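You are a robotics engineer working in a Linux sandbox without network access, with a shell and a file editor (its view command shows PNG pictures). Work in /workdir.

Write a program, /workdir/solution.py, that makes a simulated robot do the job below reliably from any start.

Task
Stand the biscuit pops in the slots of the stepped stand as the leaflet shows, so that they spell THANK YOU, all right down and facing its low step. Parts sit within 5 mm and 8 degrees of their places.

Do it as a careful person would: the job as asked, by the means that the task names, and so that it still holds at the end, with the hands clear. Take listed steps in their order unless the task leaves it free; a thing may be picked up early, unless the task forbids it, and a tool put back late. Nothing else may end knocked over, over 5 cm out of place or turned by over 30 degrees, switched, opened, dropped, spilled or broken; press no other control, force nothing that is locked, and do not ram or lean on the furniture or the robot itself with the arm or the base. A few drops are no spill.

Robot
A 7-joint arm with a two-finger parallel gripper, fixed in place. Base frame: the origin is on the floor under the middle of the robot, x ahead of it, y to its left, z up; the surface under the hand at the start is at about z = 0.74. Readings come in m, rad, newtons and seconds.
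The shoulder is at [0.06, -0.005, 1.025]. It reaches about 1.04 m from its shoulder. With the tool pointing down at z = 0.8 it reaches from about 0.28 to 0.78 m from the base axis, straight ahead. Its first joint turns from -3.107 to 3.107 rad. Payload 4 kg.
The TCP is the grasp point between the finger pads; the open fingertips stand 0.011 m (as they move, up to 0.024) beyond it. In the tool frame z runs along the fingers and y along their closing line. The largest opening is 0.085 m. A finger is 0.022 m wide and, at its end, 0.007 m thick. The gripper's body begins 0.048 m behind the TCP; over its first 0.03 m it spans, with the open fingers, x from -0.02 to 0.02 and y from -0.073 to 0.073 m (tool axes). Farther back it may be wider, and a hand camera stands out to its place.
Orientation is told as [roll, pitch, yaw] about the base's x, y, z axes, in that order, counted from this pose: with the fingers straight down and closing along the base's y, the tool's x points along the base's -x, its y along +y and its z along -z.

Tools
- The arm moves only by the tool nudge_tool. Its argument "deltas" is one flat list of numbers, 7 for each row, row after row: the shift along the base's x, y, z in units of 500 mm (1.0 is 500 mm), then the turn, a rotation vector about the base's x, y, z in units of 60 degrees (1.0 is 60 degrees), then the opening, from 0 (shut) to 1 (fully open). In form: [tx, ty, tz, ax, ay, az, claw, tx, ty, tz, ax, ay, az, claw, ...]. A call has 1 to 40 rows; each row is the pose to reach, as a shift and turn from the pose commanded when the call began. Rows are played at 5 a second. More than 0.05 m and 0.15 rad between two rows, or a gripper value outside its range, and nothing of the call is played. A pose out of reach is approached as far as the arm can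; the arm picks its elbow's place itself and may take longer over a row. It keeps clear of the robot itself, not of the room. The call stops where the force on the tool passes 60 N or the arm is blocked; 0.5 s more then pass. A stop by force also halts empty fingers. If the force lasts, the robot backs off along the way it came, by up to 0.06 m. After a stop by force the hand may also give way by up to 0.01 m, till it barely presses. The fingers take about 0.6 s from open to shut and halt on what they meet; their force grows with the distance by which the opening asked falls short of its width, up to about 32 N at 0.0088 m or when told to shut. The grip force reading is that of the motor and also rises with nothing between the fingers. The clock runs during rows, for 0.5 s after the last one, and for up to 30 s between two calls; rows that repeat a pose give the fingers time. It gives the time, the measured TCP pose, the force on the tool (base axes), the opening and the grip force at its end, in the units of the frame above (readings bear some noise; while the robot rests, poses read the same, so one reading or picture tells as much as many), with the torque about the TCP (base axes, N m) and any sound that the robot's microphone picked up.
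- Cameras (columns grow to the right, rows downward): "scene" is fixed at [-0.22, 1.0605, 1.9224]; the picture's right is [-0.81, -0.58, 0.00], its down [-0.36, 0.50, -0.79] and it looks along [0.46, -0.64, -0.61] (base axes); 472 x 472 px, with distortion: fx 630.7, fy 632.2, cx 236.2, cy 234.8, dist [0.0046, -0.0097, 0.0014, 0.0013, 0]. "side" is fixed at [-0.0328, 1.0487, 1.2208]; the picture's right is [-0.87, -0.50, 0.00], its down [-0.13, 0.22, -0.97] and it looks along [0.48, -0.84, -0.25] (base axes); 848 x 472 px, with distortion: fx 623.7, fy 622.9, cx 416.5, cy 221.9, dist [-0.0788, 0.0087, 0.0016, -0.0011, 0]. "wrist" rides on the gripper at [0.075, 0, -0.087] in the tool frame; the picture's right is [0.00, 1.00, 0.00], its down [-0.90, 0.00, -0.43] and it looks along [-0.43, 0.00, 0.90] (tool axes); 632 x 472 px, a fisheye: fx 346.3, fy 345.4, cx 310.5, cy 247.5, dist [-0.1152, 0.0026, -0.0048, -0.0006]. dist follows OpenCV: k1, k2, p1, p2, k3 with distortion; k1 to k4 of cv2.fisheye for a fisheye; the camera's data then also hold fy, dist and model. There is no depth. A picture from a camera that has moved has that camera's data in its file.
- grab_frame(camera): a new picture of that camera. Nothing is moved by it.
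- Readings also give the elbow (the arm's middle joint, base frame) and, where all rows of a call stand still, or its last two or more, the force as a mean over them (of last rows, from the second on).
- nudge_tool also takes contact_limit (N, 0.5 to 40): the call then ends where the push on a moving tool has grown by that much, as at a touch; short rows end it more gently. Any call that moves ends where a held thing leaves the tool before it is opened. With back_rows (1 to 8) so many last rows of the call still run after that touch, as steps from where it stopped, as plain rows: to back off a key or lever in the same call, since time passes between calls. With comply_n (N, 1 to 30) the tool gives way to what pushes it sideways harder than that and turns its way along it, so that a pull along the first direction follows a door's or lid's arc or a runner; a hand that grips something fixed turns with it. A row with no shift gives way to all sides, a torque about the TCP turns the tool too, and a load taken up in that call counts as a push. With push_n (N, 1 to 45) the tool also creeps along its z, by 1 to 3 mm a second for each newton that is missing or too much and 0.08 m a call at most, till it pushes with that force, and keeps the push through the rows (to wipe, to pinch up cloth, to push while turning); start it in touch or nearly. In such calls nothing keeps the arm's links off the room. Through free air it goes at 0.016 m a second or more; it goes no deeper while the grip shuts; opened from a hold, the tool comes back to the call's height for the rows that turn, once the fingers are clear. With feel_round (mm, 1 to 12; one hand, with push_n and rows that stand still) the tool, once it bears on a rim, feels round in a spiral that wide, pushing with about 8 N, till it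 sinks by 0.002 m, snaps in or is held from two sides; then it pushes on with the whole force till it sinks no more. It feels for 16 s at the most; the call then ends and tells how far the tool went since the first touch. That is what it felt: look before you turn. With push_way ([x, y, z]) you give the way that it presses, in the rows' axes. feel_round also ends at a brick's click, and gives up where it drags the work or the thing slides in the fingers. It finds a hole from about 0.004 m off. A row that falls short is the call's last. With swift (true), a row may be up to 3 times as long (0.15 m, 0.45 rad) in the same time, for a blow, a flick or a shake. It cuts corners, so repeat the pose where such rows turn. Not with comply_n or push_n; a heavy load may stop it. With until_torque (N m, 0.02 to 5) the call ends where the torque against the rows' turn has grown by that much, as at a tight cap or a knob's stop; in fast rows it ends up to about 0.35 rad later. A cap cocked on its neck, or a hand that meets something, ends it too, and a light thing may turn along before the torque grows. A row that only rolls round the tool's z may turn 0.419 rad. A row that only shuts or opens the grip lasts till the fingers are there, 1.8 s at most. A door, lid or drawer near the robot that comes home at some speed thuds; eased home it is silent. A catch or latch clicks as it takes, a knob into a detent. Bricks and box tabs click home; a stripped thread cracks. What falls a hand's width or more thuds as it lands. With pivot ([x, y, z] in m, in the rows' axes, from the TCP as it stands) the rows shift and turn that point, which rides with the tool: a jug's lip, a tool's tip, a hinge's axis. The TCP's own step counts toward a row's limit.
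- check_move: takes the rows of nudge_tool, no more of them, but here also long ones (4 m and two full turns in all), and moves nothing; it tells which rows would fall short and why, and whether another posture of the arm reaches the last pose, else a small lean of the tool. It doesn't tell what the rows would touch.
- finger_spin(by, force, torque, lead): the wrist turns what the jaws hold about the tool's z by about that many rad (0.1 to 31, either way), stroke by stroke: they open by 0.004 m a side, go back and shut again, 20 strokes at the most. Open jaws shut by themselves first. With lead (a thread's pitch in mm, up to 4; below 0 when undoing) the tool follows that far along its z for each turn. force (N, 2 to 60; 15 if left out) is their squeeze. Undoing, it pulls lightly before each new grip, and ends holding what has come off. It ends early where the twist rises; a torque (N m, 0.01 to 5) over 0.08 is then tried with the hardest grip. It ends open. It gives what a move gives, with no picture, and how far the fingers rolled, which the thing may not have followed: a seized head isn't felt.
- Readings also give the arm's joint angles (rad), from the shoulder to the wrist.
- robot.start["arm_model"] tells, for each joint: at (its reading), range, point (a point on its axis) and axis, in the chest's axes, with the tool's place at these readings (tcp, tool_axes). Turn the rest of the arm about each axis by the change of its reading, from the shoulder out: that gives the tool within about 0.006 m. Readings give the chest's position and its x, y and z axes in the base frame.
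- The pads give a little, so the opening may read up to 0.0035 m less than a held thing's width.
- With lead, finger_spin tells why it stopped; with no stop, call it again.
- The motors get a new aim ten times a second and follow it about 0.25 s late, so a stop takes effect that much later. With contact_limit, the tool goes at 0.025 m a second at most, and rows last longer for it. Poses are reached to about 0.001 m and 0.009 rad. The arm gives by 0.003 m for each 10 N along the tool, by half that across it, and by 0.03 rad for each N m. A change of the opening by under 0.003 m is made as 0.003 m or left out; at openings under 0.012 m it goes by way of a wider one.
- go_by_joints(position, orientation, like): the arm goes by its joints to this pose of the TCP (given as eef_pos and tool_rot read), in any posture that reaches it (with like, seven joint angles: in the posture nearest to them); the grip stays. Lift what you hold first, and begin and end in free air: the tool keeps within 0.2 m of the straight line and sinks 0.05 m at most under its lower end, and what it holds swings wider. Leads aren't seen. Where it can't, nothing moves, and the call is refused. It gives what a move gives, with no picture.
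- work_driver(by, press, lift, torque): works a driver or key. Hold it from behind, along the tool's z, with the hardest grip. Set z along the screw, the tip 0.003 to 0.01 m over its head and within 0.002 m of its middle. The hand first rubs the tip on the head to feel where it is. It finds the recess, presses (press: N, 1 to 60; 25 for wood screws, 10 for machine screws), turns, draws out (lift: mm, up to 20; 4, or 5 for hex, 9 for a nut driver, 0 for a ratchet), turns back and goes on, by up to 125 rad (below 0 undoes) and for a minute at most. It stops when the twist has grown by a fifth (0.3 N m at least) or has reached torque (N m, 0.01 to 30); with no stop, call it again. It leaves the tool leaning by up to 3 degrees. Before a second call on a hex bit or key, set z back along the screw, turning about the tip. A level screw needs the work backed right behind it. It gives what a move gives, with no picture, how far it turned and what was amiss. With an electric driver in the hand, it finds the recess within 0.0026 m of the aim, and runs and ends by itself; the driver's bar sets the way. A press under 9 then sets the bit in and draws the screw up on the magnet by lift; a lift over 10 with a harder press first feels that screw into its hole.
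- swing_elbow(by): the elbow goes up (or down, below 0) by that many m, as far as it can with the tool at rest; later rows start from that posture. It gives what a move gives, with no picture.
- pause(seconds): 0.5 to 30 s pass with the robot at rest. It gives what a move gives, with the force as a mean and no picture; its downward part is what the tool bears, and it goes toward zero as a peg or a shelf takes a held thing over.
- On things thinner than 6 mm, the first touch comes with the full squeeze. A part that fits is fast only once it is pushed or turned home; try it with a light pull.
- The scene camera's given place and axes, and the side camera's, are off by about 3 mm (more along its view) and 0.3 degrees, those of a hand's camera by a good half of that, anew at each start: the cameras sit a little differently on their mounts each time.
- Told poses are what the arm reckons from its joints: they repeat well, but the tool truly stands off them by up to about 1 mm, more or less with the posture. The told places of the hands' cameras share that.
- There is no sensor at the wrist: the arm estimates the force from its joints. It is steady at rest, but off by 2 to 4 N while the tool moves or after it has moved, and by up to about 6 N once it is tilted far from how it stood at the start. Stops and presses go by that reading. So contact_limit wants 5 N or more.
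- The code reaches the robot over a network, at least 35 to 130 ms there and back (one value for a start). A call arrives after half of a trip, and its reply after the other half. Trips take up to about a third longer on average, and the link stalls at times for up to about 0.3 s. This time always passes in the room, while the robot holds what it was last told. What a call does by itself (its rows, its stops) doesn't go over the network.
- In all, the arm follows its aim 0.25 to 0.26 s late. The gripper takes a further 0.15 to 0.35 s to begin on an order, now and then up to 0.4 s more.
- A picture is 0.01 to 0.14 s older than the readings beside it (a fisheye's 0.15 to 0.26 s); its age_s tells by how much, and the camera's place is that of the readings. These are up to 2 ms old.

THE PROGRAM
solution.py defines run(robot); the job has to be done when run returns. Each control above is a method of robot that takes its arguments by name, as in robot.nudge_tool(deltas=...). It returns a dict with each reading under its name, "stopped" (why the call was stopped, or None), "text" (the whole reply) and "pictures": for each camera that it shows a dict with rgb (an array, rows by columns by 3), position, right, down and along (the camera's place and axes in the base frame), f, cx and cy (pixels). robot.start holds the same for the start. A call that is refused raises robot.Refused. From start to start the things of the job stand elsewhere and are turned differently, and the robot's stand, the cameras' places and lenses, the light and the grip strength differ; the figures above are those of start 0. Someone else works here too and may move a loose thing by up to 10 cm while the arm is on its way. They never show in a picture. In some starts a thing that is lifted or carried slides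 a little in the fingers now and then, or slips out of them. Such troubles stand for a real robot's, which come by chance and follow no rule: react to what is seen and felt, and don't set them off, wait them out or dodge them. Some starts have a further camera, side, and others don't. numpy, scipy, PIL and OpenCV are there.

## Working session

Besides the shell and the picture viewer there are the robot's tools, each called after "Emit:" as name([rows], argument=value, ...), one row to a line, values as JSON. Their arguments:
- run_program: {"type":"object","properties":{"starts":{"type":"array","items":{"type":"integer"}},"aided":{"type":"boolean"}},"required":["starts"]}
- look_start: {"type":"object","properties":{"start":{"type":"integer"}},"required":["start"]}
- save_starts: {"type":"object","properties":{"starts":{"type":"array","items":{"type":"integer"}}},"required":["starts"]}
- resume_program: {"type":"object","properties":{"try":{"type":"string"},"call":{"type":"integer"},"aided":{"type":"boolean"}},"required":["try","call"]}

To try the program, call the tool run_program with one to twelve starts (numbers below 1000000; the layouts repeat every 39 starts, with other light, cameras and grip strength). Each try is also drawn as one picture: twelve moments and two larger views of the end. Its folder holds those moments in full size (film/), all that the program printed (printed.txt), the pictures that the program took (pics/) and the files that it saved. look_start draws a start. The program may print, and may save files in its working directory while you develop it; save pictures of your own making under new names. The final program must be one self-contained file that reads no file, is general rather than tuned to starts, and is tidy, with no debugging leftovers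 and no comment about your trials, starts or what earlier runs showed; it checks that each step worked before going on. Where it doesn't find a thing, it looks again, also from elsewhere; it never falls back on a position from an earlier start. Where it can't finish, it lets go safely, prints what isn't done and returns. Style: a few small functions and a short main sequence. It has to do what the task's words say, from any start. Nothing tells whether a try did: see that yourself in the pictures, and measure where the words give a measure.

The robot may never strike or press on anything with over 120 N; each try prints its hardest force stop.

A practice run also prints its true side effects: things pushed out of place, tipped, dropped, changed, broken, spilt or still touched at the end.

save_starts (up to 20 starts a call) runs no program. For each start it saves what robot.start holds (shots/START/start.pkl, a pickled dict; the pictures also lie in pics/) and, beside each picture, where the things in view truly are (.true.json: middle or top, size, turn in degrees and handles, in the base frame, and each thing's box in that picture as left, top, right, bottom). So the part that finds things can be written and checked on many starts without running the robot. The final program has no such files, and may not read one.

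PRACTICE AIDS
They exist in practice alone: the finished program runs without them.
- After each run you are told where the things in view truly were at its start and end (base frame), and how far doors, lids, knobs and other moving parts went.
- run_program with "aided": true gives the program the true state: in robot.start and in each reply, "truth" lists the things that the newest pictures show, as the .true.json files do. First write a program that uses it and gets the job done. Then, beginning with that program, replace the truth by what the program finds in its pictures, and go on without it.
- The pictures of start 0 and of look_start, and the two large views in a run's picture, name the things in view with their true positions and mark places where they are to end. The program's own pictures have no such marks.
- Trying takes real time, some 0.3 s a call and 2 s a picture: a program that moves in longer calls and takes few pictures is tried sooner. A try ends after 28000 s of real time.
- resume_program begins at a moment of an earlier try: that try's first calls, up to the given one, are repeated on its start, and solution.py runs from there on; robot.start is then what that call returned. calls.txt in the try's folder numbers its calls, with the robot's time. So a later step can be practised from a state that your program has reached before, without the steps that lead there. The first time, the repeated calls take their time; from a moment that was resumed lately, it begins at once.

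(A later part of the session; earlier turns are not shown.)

View /workdir/tmp/a.png

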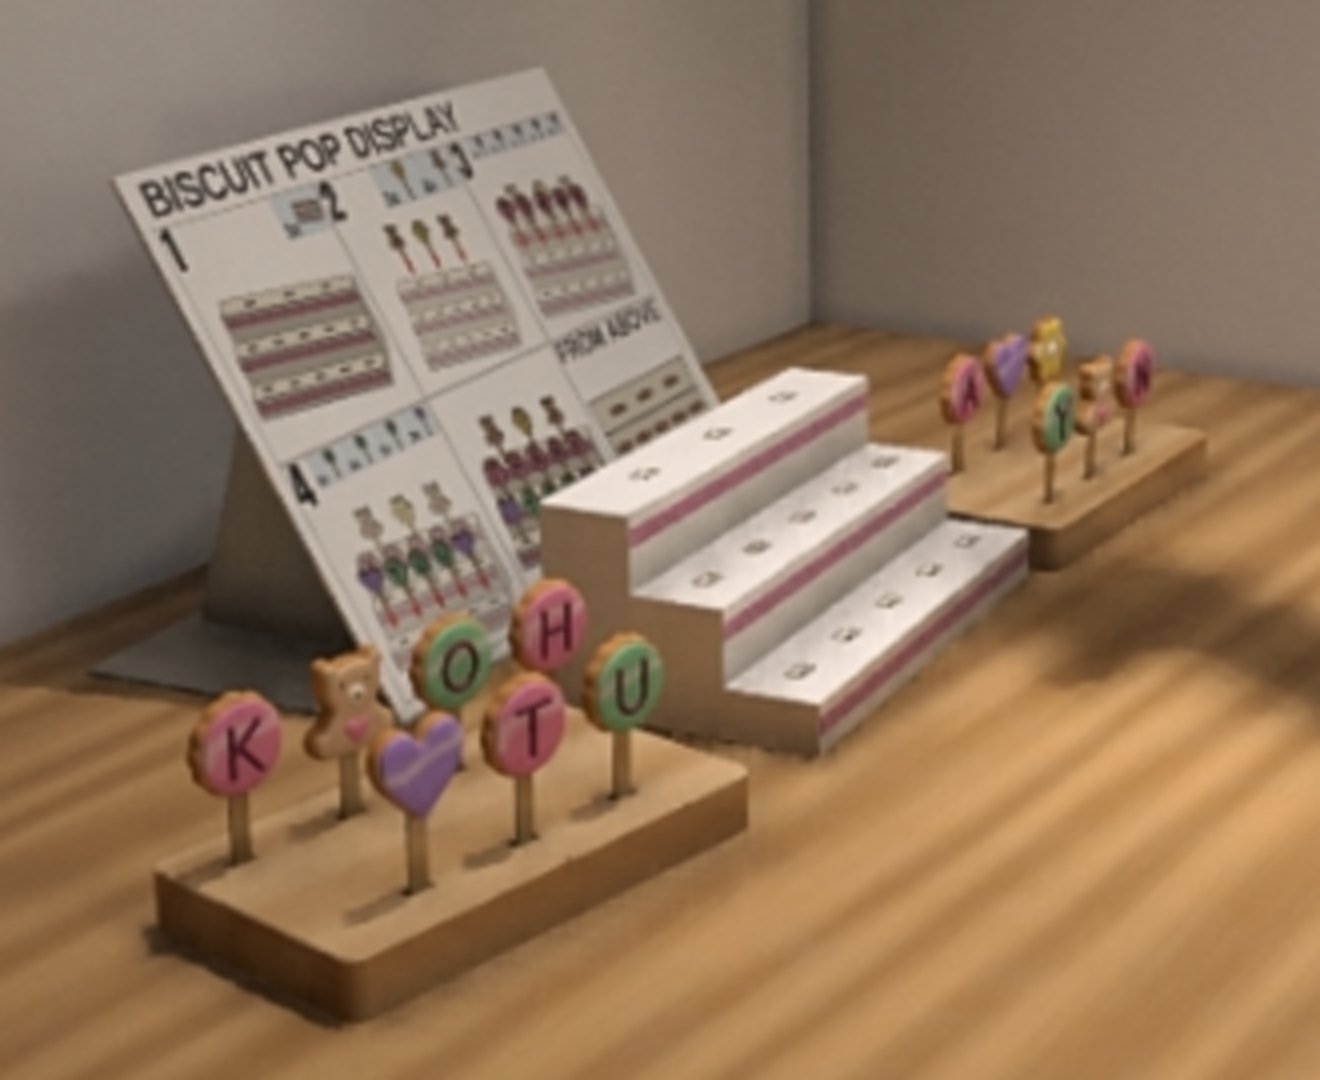

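View /workdir/tmp/b.png

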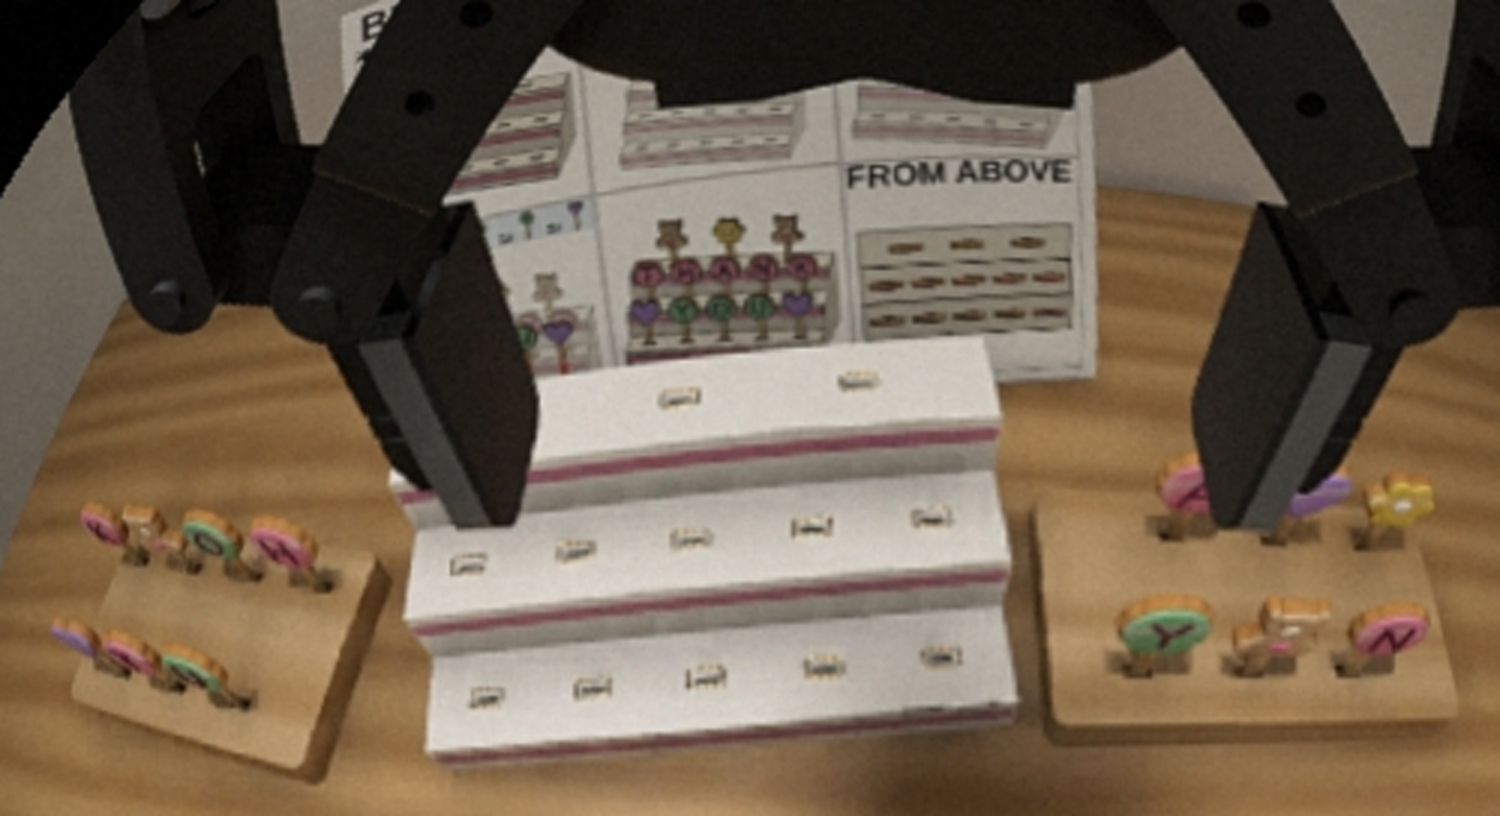

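View /workdir/runs/002_start1/pics/000_wrist.png

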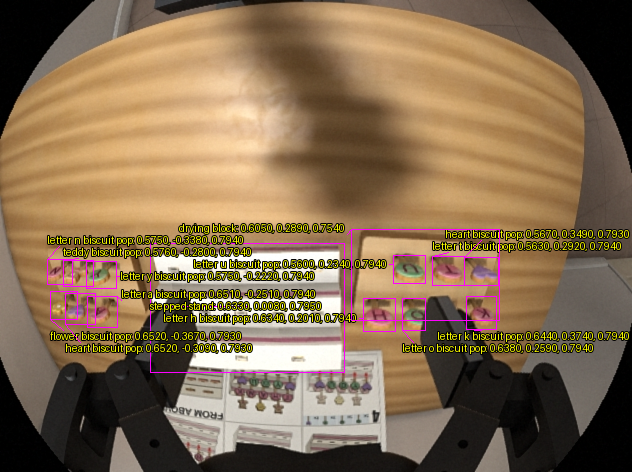

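```bash
cd /workdir; cat > tmp/sum2.py <<'E'
import json,glob,pickle,numpy as np
for s in range(40):
    th={}
    for c in ['scene','wrist','side']:
        try: d=json.load(open(f'shots/{s}/pics/000_{c}.true.json'))
        except: continue
        for t in d['things']: th[(t['name'],tuple(t['centre']))]=t
    out=[]
    for side in (0,1):
        sy=[t for t in th.values() if t['name']=='stepped stand'][0]['centre'][1]
        P=[t for t in th.values() if 'biscuit pop' in t['name'] and (t['centre'][1]>sy)==side]
        a=np.radians(P[0]['yaw']);u=np.array([np.cos(a),np.sin(a)]);v=np.array([-np.sin(a),np.cos(a)])
        B=[t for t in th.values() if t['name']==('drying block' if side else 'waiting block')]
        if not B: continue
        c=np.array(B[0]['centre'][:2])
        out.append((B[0]['name'][0],sorted([(int(round(1000*(np.array(t['centre'][:2])-c)@v)),int(round(1000*(np.array(t['centre'][:2])-c)@u)),t['name'].replace(' biscuit pop','').replace('letter ','')) for t in P],key=lambda r:(r[0]>0,r[1]))))
    print(s,out)
    for t in th.values():
        if 'leaflet' in t['name']: print(t)
E
python3 tmp/sum2.py
python3 -c "
import cv2,numpy as np
for k in range(2):
  ims=[cv2.resize(cv2.imread(f'shots/{s}/pics/000_wrist.png')[::-1,::-1],None,fx=.75,fy=.75,interpolation=cv2.INTER_AREA) for s in range(1+16*k,17+16*k)]
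  cv2.imwrite(f'tmp/m{k}.png',np.vstack([np.hstack(ims[i*4:i*4+4]) for i in range(4)]))
"
```

```text
0 [('w', [(-41, -73, 'y'), (-40, -15, 'teddy'), (-41, 43, 'n'), (35, -44, 'a'), (36, 14, 'heart'), (36, 72, 'flower')])]
1 [('d', [(-41, -58, 'heart'), (-42, -1, 't'), (-42, 57, 'u'), (34, -87, 'k'), (35, -29, 'teddy'), (35, 28, 'o'), (34, 86, 'h')])]
2 [('d', [(-40, -58, 'heart'), (-41, 0, 't'), (-41, 58, 'u'), (35, -88, 'k'), (36, -30, 'teddy'), (35, 28, 'o'), (35, 86, 'h')])]
3 [('d', [(-41, -58, 'heart'), (-42, 0, 't'), (-42, 58, 'u'), (34, -87, 'k'), (35, -29, 'teddy'), (34, 29, 'o'), (34, 87, 'h')])]
4 [('w', [(-41, -73, 'y'), (-41, -15, 'teddy'), (-41, 43, 'n'), (35, -44, 'a'), (35, 14, 'heart'), (36, 72, 'flower')])]
5 [('w', [(-41, -73, 'y'), (-41, -15, 'teddy'), (-41, 43, 'n'), (35, -44, 'a'), (36, 14, 'heart'), (36, 72, 'flower')])]
6 []
7 [('d', [(-41, -58, 'heart'), (-42, 0, 't'), (-42, 58, 'u'), (34, -87, 'k'), (35, -29, 'teddy'), (34, 29, 'o'), (34, 87, 'h')])]
8 [('w', [(-41, -72, 'y'), (-41, -14, 'teddy'), (-41, 44, 'n'), (35, -43, 'a'), (35, 15, 'heart'), (35, 73, 'flower')])]
9 [('d', [(-41, -58, 'heart'), (-42, 0, 't'), (-41, 58, 'u'), (34, -87, 'k'), (35, -30, 'teddy'), (34, 28, 'o'), (34, 87, 'h')])]
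10 [('d', [(-40, -58, 'heart'), (-41, 0, 't'), (-41, 58, 'u'), (35, -87, 'k'), (36, -29, 'teddy'), (35, 29, 'o'), (34, 87, 'h')])]
11 [('w', [(-41, -73, 'y'), (-41, -15, 'teddy'), (-41, 43, 'n'), (35, -44, 'a'), (36, 14, 'heart'), (36, 72, 'flower')])]
12 [('w', [(-42, -73, 'y'), (-41, -15, 'teddy'), (-41, 44, 'n'), (35, -44, 'a'), (36, 14, 'heart'), (36, 72, 'flower')])]
{'name': 'pop display leaflet', 'centre': [0.862, -0.029, 0.873], 'size': [0.42, 0.193, 0.265], 'yaw': -95.0, 'tilt': 0, 'foot_top_z': [0.74, 1.005], 'box': [272, 140, 416, 275]}
13 [('d', [(-41, -58, 'heart'), (-42, 0, 't'), (-42, 58, 'u'), (34, -87, 'k'), (36, -29, 'teddy'), (35, 29, 'o'), (34, 87, 'h')])]
14 [('d', [(-40, -58, 'heart'), (-41, 0, 't'), (-42, 57, 'u'), (35, -87, 'k'), (36, -29, 'teddy'), (35, 29, 'o'), (34, 87, 'h')])]
{'name': 'pop display leaflet', 'centre': [0.835, 0.009, 0.873], 'size': [0.42, 0.193, 0.265], 'yaw': -94.0, 'tilt': 0, 'foot_top_z': [0.74, 1.005], 'box': [128, 82, 377, 325]}
15 [('d', [(-40, -58, 'heart'), (-41, 0, 't'), (-41, 58, 'u'), (34, -87, 'k'), (36, -29, 'teddy'), (35, 29, 'o'), (35, 87, 'h')])]
16 [('d', [(-40, -59, 'heart'), (-42, 0, 't'), (-42, 58, 'u'), (35, -87, 'k'), (36, -29, 'teddy'), (34, 29, 'o'), (34, 87, 'h')])]
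17 [('w', [(-41, -73, 'y'), (-41, -15, 'teddy'), (-41, 43, 'n'), (35, -44, 'a'), (36, 14, 'heart'), (36, 72, 'flower')])]
18 [('w', [(-42, -73, 'y'), (-41, -15, 'teddy'), (-41, 43, 'n'), (34, -44, 'a'), (35, 14, 'heart'), (36, 72, 'flower')])]
{'name': 'pop display leaflet', 'centre': [0.849, -0.023, 0.873], 'size': [0.42, 0.193, 0.265], 'yaw': -99.0, 'tilt': 0, 'foot_top_z': [0.74, 1.005], 'box': [192, 143, 377, 315]}
19 []
20 [('d', [(-41, -59, 'heart'), (-42, -1, 't'), (-42, 57, 'u'), (34, -88, 'k'), (35, -30, 'teddy'), (34, 28, 'o'), (34, 87, 'h')])]
21 [('w', [(-42, -72, 'y'), (-40, -14, 'teddy'), (-41, 44, 'n'), (34, -44, 'a'), (35, 14, 'heart'), (36, 72, 'flower')])]
22 [('d', [(-41, -58, 'heart'), (-41, 0, 't'), (-41, 58, 'u'), (34, -87, 'k'), (35, -29, 'teddy'), (35, 29, 'o'), (35, 87, 'h')])]
23 [('w', [(-41, -73, 'y'), (-41, -15, 'teddy'), (-41, 43, 'n'), (35, -44, 'a'), (36, 14, 'heart'), (36, 72, 'flower')])]
24 []
25 []
26 [('w', [(-42, -72, 'y'), (-41, -14, 'teddy'), (-41, 44, 'n'), (34, -43, 'a'), (35, 15, 'heart'), (35, 72, 'flower')])]
{'name': 'pop display leaflet', 'centre': [0.836, 0.075, 0.873], 'size': [0.42, 0.193, 0.265], 'yaw': -91.0, 'tilt': 0, 'foot_top_z': [0.74, 1.005], 'box': [196, 132, 375, 319]}
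27 [('w', [(-42, -73, 'y'), (-41, -15, 'teddy'), (-42, 43, 'n'), (35, -43, 'a'), (36, 15, 'heart'), (36, 73, 'flower')])]
28 [('w', [(-41, -72, 'y'), (-40, -15, 'teddy'), (-41, 44, 'n'), (34, -43, 'a'), (35, 14, 'heart'), (36, 73, 'flower')])]
29 [('w', [(-41, -72, 'y'), (-41, -14, 'teddy'), (-41, 44, 'n'), (35, -43, 'a'), (35, 15, 'heart'), (35, 73, 'flower')])]
30 [('w', [(-41, -72, 'y'), (-41, -14, 'teddy'), (-41, 44, 'n'), (35, -43, 'a'), (35, 15, 'heart'), (35, 73, 'flower')])]
31 [('w', [(-41, -73, 'y'), (-40, -15, 'teddy'), (-41, 43, 'n'), (35, -44, 'a'), (36, 14, 'heart'), (36, 72, 'flower')])]
32 [('d', [(-41, -58, 'heart'), (-42, 0, 't'), (-42, 59, 'u'), (34, -87, 'k'), (35, -29, 'teddy'), (34, 29, 'o'), (34, 87, 'h')])]
33 [('w', [(-41, -73, 'y'), (-40, -15, 'teddy'), (-41, 43, 'n'), (35, -43, 'a'), (35, 14, 'heart'), (36, 73, 'flower')]), ('d', [(-40, -58, 'heart'), (-41, 0, 't'), (-41, 58, 'u'), (35, -87, 'k'), (36, -29, 'teddy'), (35, 29, 'o'), (34, 87, 'h')])]
34 []
35 [('w', [(-42, -73, 'y'), (-41, -15, 'teddy'), (-42, 43, 'n'), (34, -45, 'a'), (35, 14, 'heart'), (36, 72, 'flower')])]
36 [('d', [(-40, -59, 'heart'), (-41, -1, 't'), (-41, 57, 'u'), (35, -87, 'k'), (36, -30, 'teddy'), (35, 29, 'o'), (34, 87, 'h')])]
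37 [('d', [(-40, -58, 'heart'), (-41, 0, 't'), (-42, 58, 'u'), (35, -87, 'k'), (36, -29, 'teddy'), (34, 29, 'o'), (34, 88, 'h')])]
38 [('w', [(-41, -73, 'y'), (-41, -15, 'teddy'), (-41, 43, 'n'), (35, -44, 'a'), (35, 14, 'heart'), (36, 72, 'flower')])]
39 [('d', [(-41, -58, 'heart'), (-42, -1, 't'), (-42, 57, 'u'), (35, -88, 'k'), (36, -29, 'teddy'), (35, 29, 'o'), (34, 87, 'h')])]
```

View /workdir/tmp/m0.png

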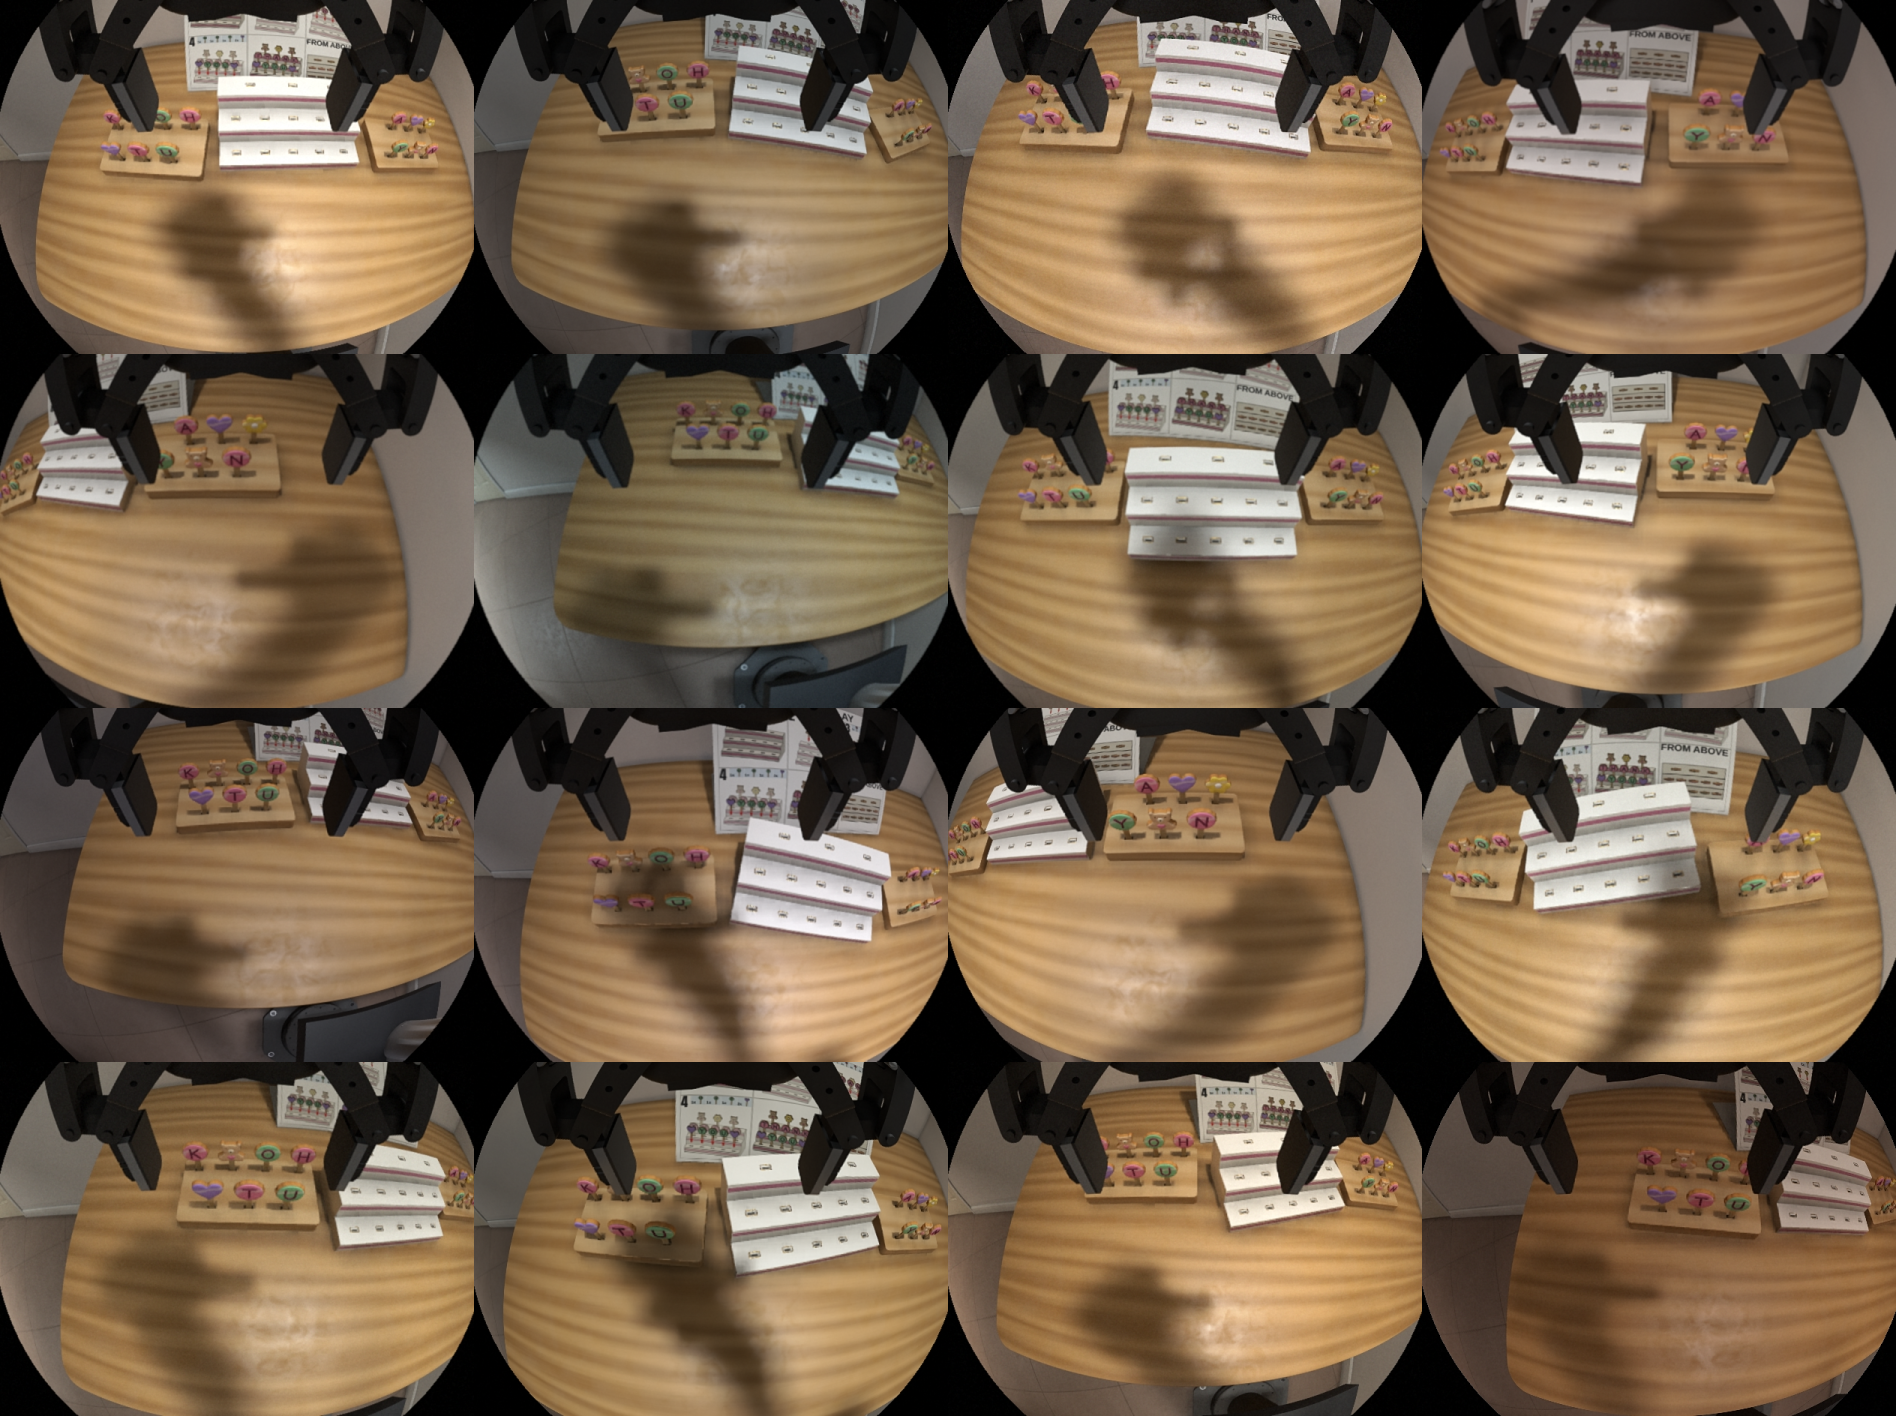

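```bash
cd /workdir; cat > tmp/base.py <<'E'
import numpy as np, cv2, pickle
from scipy.spatial.transform import Rotation as Rot

def rot(yaw=0, pitch=0, roll=0):
    return Rot.from_euler('xyz',[roll,pitch,yaw],degrees=True)

class Arm:
    def __init__(s, robot):
        s.r=robot; s.last=robot.start; s.claw=1.0
    @property
    def p(s): return np.array(s.last['eef_pos'])
    @property
    def R(s): return Rot.from_euler('xyz',s.last['tool_rot'])
    def go(s,p=None,R=None,claw=None,step=0.04,hold=1,**kw):
        p=s.p if p is None else np.array(p,float); R=s.R if R is None else R
        if claw is not None: s.claw=claw
        d=p-s.p; w=(R*s.R.inv()).as_rotvec()
        n=int(max(1,np.ceil(np.linalg.norm(d)/step),np.ceil(np.linalg.norm(w)/0.13)))
        n=min(n,40-hold)
        rows=[[*(d*f/.5),*(w*f/np.radians(60)),s.claw] for f in list(np.arange(1,n+1)/n)+[1]*hold]
        s.last=s.r.nudge_tool(deltas=[float(x) for r in rows for x in r],**kw)
        return s.last
    def show(s,tag=''):
        l=s.last
        print(tag,'t',l['time'],'p',l['eef_pos'],'r',l['tool_rot'],'F',l['force'],'T',l['wrist_torque'],'o',l['opening'],l['grip_force'],l['stopped'])
E
cat tmp/base.py > solution.py; cat >> solution.py <<'E'
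def run(robot):
    a=Arm(robot)
    print(robot.start.get('truth'))
    k=0
    def shot(p,R,claw=None):
        nonlocal k
        r=a.go(p,R,claw); a.show(k)
        if k==0: print(r['text']); print(r.keys(), r['pictures'].keys())
        f=robot.grab_frame(camera='wrist')
        if k==0: print(f['text']); print(f.keys())
        pickle.dump(f,open(f'f{k}.pkl','wb')); k+=1
    shot([0.66,0,1.0],rot(0,-35))
    shot([0.70,0.08,1.02],rot(0,-40))
    shot([0.70,-0.08,1.02],rot(0,-40))
    shot([0.70,-0.08,0.93],rot(0,-35))
    shot([0.70,0.08,0.93],rot(0,-35))
    shot([0.66,-0.017,0.93],rot(6,0))
    shot([0.64,-0.017,0.885],rot(6,0))
    shot([0.64,-0.017,0.92],rot(6,20))
    shot([0.60,-0.28,0.93],rot(0,0))
    shot([0.575,-0.28,0.88],rot(0,0))
    shot([0.575,-0.28,0.88],rot(0,-30))
    shot([0.52,-0.28,0.88],rot(0,-30))
    shot([0.575,-0.28,0.92],rot(90,0))
    shot([0.575,-0.28,0.87],rot(90,0),0.3)
    shot([0.575,-0.28,0.95],rot(0,0),1)
    shot([0.563,0.3,0.95],rot(-9,0),1)
    shot([0.563,0.3,0.88],rot(-9,-30),1)
    shot([0.563,0.3,0.88],rot(-9,0),1)
E
```

```text
(no output)
```

Emit:
run_program(starts=[0], aided=true)

```text
start 0: the program ran to its end; ended at 39 s after 36 calls; force stops 0; side effects: none; picture: runs/004_start0/film.png
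truly, at the start (base frame, m): stepped stand middle [0.623, -0.017, 0.795], turned -84.0 degrees; teddy biscuit pop middle [0.644, 0.316, 0.794], turned -99.0 degrees; flower biscuit pop middle [0.652, -0.367, 0.793], turned -90.0 degrees; teddy biscuit pop middle [0.576, -0.28, 0.794], turned -90.0 degrees; letter t biscuit pop middle [0.563, 0.3, 0.794], turned -99.0 degrees; letter h biscuit pop middle [0.624, 0.202, 0.794], turned -99.0 degrees; letter a biscuit pop middle [0.651, -0.251, 0.794], turned -90.0 degrees; letter n biscuit pop middle [0.575, -0.338, 0.794], turned -90.0 degrees; letter k biscuit pop middle [0.652, 0.374, 0.794], turned -99.0 degrees; heart biscuit pop middle [0.573, 0.357, 0.793], turned -99.0 degrees; letter y biscuit pop middle [0.575, -0.222, 0.794], turned -90.0 degrees; letter o biscuit pop middle [0.634, 0.259, 0.794], turned -99.0 degrees; letter u biscuit pop middle [0.554, 0.243, 0.794], turned -99.0 degrees; heart biscuit pop middle [0.652, -0.309, 0.793], turned -90.0 degrees; waiting block middle [0.616, -0.295, 0.754], turned -90.0 degrees
truly, at the end (base frame, m): stepped stand middle [0.623, -0.017, 0.795], turned -84.0 degrees; teddy biscuit pop middle [0.644, 0.316, 0.794], turned -99.0 degrees; flower biscuit pop middle [0.652, -0.367, 0.793], turned -90.0 degrees; teddy biscuit pop middle [0.576, -0.28, 0.794], turned -90.0 degrees; letter t biscuit pop middle [0.563, 0.3, 0.794], turned -99.0 degrees; letter h biscuit pop middle [0.624, 0.202, 0.794], turned -99.0 degrees; letter a biscuit pop middle [0.651, -0.251, 0.794], turned -90.0 degrees; letter n biscuit pop middle [0.575, -0.338, 0.794], turned -90.0 degrees; letter k biscuit pop middle [0.652, 0.374, 0.794], turned -99.0 degrees; heart biscuit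 pop middle [0.573, 0.357, 0.793], turned -99.0 degrees; letter y biscuit pop middle [0.575, -0.222, 0.794], turned -90.0 degrees; letter o biscuit pop middle [0.634, 0.259, 0.794], turned -99.0 degrees; letter u biscuit pop middle [0.554, 0.243, 0.794], turned -99.0 degrees; heart biscuit pop middle [0.652, -0.309, 0.793], turned -90.0 degrees; drying block middle [0.604, 0.293, 0.754], turned -99.0 degrees; pop display leaflet middle [0.852, -0.011, 0.873], turned -83.0 degrees
llow a turn about the tool's z of: [0.873, -6.283]
chest position: [0.0001, -0.0002, 1.025]
chest axes: [[1.0, 0.0, 0.0], [0.0, 1.0, 0.0], [0.0, 0.0, 1.0]]
dict_keys(['stopped', 'text', 'time', 'eef_pos', 'tool_rot', 'force', 'wrist_torque', 'opening', 'grip_force', 'joint angles', 'elbow', "joints allow a turn about the tool's z of", 'chest position', 'chest axes', 'truth', 'pictures']) dict_keys([])
taken
dict_keys(['stopped', 'text', 'taken', 'truth', 'pictures'])
1 t 4.0 p [0.7001, 0.0803, 1.02] r [-0.004, -0.693, 0.003] F [2.2, 0.0, -1.0] T [-0.06, 0.39, 0.06] o 0.0853 0.0 None
2 t 6.0 p [0.6997, -0.0809, 1.0199] r [0.0, -0.702, 0.002] F [1.1, 1.0, -1.4] T [-0.11, 0.18, 0.0] o 0.0853 0.0 None
3 t 7.6 p [0.7002, -0.0795, 0.9294] r [-0.004, -0.612, 0.002] F [1.7, 0.4, -1.4] T [-0.12, 0.22, 0.14] o 0.0853 0.0 None
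4 t 9.5 p [0.6995, 0.0806, 0.9306] r [0.004, -0.611, -0.005] F [2.4, 0.5, -1.4] T [-0.07, 0.45, 0.02] o 0.0853 0.1 None
5 t 11.5 p [0.6603, -0.0174, 0.9294] r [-0.003, 0.002, 0.107] F [0.6, 1.1, 0.1] T [0.02, 0.23, -0.02] o 0.0853 0.0 None
6 t 12.9 p [0.64, -0.0169, 0.8858] r [-0.003, 0.0, 0.107] F [1.0, 0.9, -0.4] T [-0.18, 0.26, 0.0] o 0.0853 0.1 None
7 t 14.6 p [0.6402, -0.0175, 0.9197] r [0.007, 0.345, 0.099] F [-0.2, 0.5, 0.5] T [-0.1, -0.06, -0.01] o 0.0853 0.0 None
8 t 17.1 p [0.5994, -0.2795, 0.9303] r [-0.003, 0.006, 0.0] F [0.5, 0.4, 0.6] T [0.07, 0.24, 0.05] o 0.0853 0.0 None
9 t 18.5 p [0.5755, -0.2799, 0.8796] r [0.0, -0.003, 0.0] F [1.2, 1.0, 0.6] T [-0.12, 0.25, 0.04] o 0.0853 0.1 None
10 t 20.5 p [0.5743, -0.2805, 0.88] r [-0.004, -0.525, 0.002] F [1.6, 0.4, -1.3] T [-0.09, 0.34, -0.02] o 0.0853 0.1 None
11 t 21.9 p [0.5205, -0.2797, 0.8806] r [0.002, -0.522, 0.0] F [1.4, -0.1, -1.8] T [0.01, 0.48, 0.14] o 0.0853 0.0 None
12 t 25.4 p [0.5757, -0.2799, 0.9199] r [0.003, 0.002, 1.569] F [1.2, 0.9, -0.1] T [-0.08, 0.14, 0.07] o 0.0853 0.1 None
13 t 27.3 p [0.5746, -0.28, 0.8694] r [0.0, -0.002, 1.569] F [1.0, 0.7, 0.2] T [-0.1, 0.26, 0.04] o 0.0252 0.0 None
14 t 30.9 p [0.5748, -0.28, 0.9502] r [-0.003, -0.002, 0.005] F [0.6, 0.5, -0.9] T [-0.04, 0.26, -0.11] o 0.0853 0.1 None
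15 t 35.3 p [0.562, 0.2796, 0.9491] r [0.009, -0.002, -0.147] F [1.2, 1.2, -0.1] T [-0.18, 0.27, 0.11] o 0.0853 0.0 None
16 t 37.3 p [0.563, 0.2997, 0.88] r [-0.005, -0.523, -0.162] F [1.0, -0.1, -0.6] T [0.03, 0.23, -0.04] o 0.0853 0.2 None
17 t 39.2 p [0.5624, 0.2994, 0.8799] r [0.0, -0.079, -0.149] F [0.3, 0.3, -0.3] T [0.07, 0.24, 0.07] o 0.0853 0.1 None
```

```bash
cd /workdir; ls runs/004_start0 runs/004_start0/pics | head -70; cut -c1-400 runs/004_start0/printed.txt | head -30; cat > tmp/mont.py <<'E'
import sys,pickle,cv2,numpy as np
def mont(ims,out,cols=3,scale=1):
    h=max(i.shape[0] for i in ims);w=max(i.shape[1] for i in ims)
    ims=[cv2.copyMakeBorder(i,0,h-i.shape[0],0,w-i.shape[1],cv2.BORDER_CONSTANT) for i in ims]
    while len(ims)%cols: ims.append(np.zeros_like(ims[0]))
    m=np.vstack([np.hstack(ims[i:i+cols]) for i in range(0,len(ims),cols)])
    if scale!=1: m=cv2.resize(m,None,fx=scale,fy=scale,interpolation=cv2.INTER_CUBIC if scale>1 else cv2.INTER_AREA)
    cv2.imwrite(out,m)
E
python3 -c "
import sys;sys.path.insert(0,'tmp')
from mont import *
L=lambda k:np.ascontiguousarray(pickle.load(open(f'runs/004_start0/f{k}.pkl','rb'))['pictures']['wrist']['rgb'][::-1,::-1,::-1])
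mont([L(k) for k in range(9)],'tmp/a.png');mont([L(k) for k in range(9,18)],'tmp/b.png')
"
```

```text
runs/004_start0:
calls.txt
f0.pkl
f1.pkl
f10.pkl
f11.pkl
f12.pkl
f13.pkl
f14.pkl
f15.pkl
f16.pkl
f17.pkl
f2.pkl
f3.pkl
f4.pkl
f5.pkl
f6.pkl
f7.pkl
f8.pkl
f9.pkl
film
film.png
pics
printed.txt
solution.py

runs/004_start0/pics:
000_scene.json
000_scene.png
000_side.json
000_side.png
000_wrist.json
000_wrist.png
002_wrist.json
002_wrist.png
004_wrist.json
004_wrist.png
007_wrist.json
007_wrist.png
009_wrist.json
009_wrist.png
011_wrist.json
011_wrist.png
014_wrist.json
014_wrist.png
016_wrist.json
016_wrist.png
018_wrist.json
018_wrist.png
021_wrist.json
021_wrist.png
023_wrist.json
023_wrist.png
025_wrist.json
025_wrist.png
027_wrist.json
027_wrist.png
030_wrist.json
030_wrist.png
032_wrist.json
032_wrist.png
035_wrist.json
035_wrist.png
037_wrist.json
037_wrist.png
040_wrist.json
040_wrist.png
042_wrist.json
042_wrist.png
[{'name': 'stepped stand', 'centre': [0.623, -0.017, 0.795], 'size': [0.28, 0.15, 0.11], 'yaw': -84.0, 'tilt': 0, 'foot_top_z': [0.74, 0.85]}, {'name': 'teddy biscuit pop', 'centre': [0.644, 0.316, 0.794], 'size': [0.044, 0.009, 0.096], 'yaw': -99.0, 'tilt': 2, 'foot_top_z': [0.746, 0.842]}, {'name': 'flower biscuit pop', 'centre': [0.652, -0.367, 0.793], 'size': [0.044, 0.009, 0.094], 'yaw': -90.
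0 t 2.2 p [0.6601, -0.0007, 1.0003] r [0.004, -0.613, -0.002] F [1.0, -0.2, -1.0] T [-0.16, 0.16, -0.02] o 0.0853 0.0 None
time: 2.2
eef_pos: [0.6601, -0.0007, 1.0003]
tool_rot: [0.004, -0.613, -0.002]
force: [1.0, -0.2, -1.0]
wrist_torque: [-0.16, 0.16, -0.02]
opening: 0.0853
grip_force: 0.0
joint angles: [0.213, 0.375, 0.3, 1.752, -0.314, 0.431, -2.864]
elbow: [0.2139, 0.0269, 1.4151]
joints allow a turn about the tool's z of: [0.873, -6.283]
chest position: [0.0001, -0.0002, 1.025]
chest axes: [[1.0, 0.0, 0.0], [0.0, 1.0, 0.0], [0.0, 0.0, 1.0]]
dict_keys(['stopped', 'text', 'time', 'eef_pos', 'tool_rot', 'force', 'wrist_torque', 'opening', 'grip_force', 'joint angles', 'elbow', "joints allow a turn about the tool's z of", 'chest position', 'chest axes', 'truth', 'pictures']) dict_keys([])
taken
dict_keys(['stopped', 'text', 'taken', 'truth', 'pictures'])
1 t 4.0 p [0.7001, 0.0803, 1.02] r [-0.004, -0.693, 0.003] F [2.2, 0.0, -1.0] T [-0.06, 0.39, 0.06] o 0.0853 0.0 None
2 t 6.0 p [0.6997, -0.0809, 1.0199] r [0.0, -0.702, 0.002] F [1.1, 1.0, -1.4] T [-0.11, 0.18, 0.0] o 0.0853 0.0 None
3 t 7.6 p [0.7002, -0.0795, 0.9294] r [-0.004, -0.612, 0.002] F [1.7, 0.4, -1.4] T [-0.12, 0.22, 0.14] o 0.0853 0.0 None
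4 t 9.5 p [0.6995, 0.0806, 0.9306] r [0.004, -0.611, -0.005] F [2.4, 0.5, -1.4] T [-0.07, 0.45, 0.02] o 0.0853 0.1 None
5 t 11.5 p [0.6603, -0.0174, 0.9294] r [-0.003, 0.002, 0.107] F [0.6, 1.1, 0.1] T [0.02, 0.23, -0.02] o 0.0853 0.0 None
6 t 12.9 p [0.64, -0.0169, 0.8858] r [-0.003, 0.0, 0.107] F [1.0, 0.9, -0.4] T [-0.18, 0.26, 0.0] o 0.0853 0.1 None
7 t 14.6 p [0.6402, -0.0175, 0.9197] r [0.007, 0.345, 0.099] F [-0.2, 0.5, 0.5] T [-0.1, -0.06, -0.01] o 0.0853 0.0 None
8 t 17.1 p [0.5994, -0.2795, 0.9303] r [-0.003, 0.006, 0.0] F [0.5, 0.4, 0.6] T [0.07, 0.24, 0.05] o 0.0853 0.0 None
9 t 18.5 p [0.5755, -0.2799, 0.8796] r [0.0, -0.003, 0.0] F [1.2, 1.0, 0.6] T [-0.12, 0.25, 0.04] o 0.0853 0.1 None
10 t 20.5 p [0.5743, -0.2805, 0.88] r [-0.004, -0.525, 0.002] F [1.6, 0.4, -1.3] T [-0.09, 0.34, -0.02] o 0.0853 0.1 None
11 t 21.9 p [0.5205, -0.2797, 0.8806] r [0.002, -0.522, 0.0] F [1.4, -0.1, -1.8] T [0.01, 0.48, 0.14] o 0.0853 0.0 None
12 t 25.4 p [0.5757, -0.2799, 0.9199] r [0.003, 0.002, 1.569] F [1.2, 0.9, -0.1] T [-0.08, 0.14, 0.07] o 0.0853 0.1 None
13 t 27.3 p [0.5746, -0.28, 0.8694] r [0.0, -0.002, 1.569] F [1.0, 0.7, 0.2] T [-0.1, 0.26, 0.04] o 0.0252 0.0 None
```

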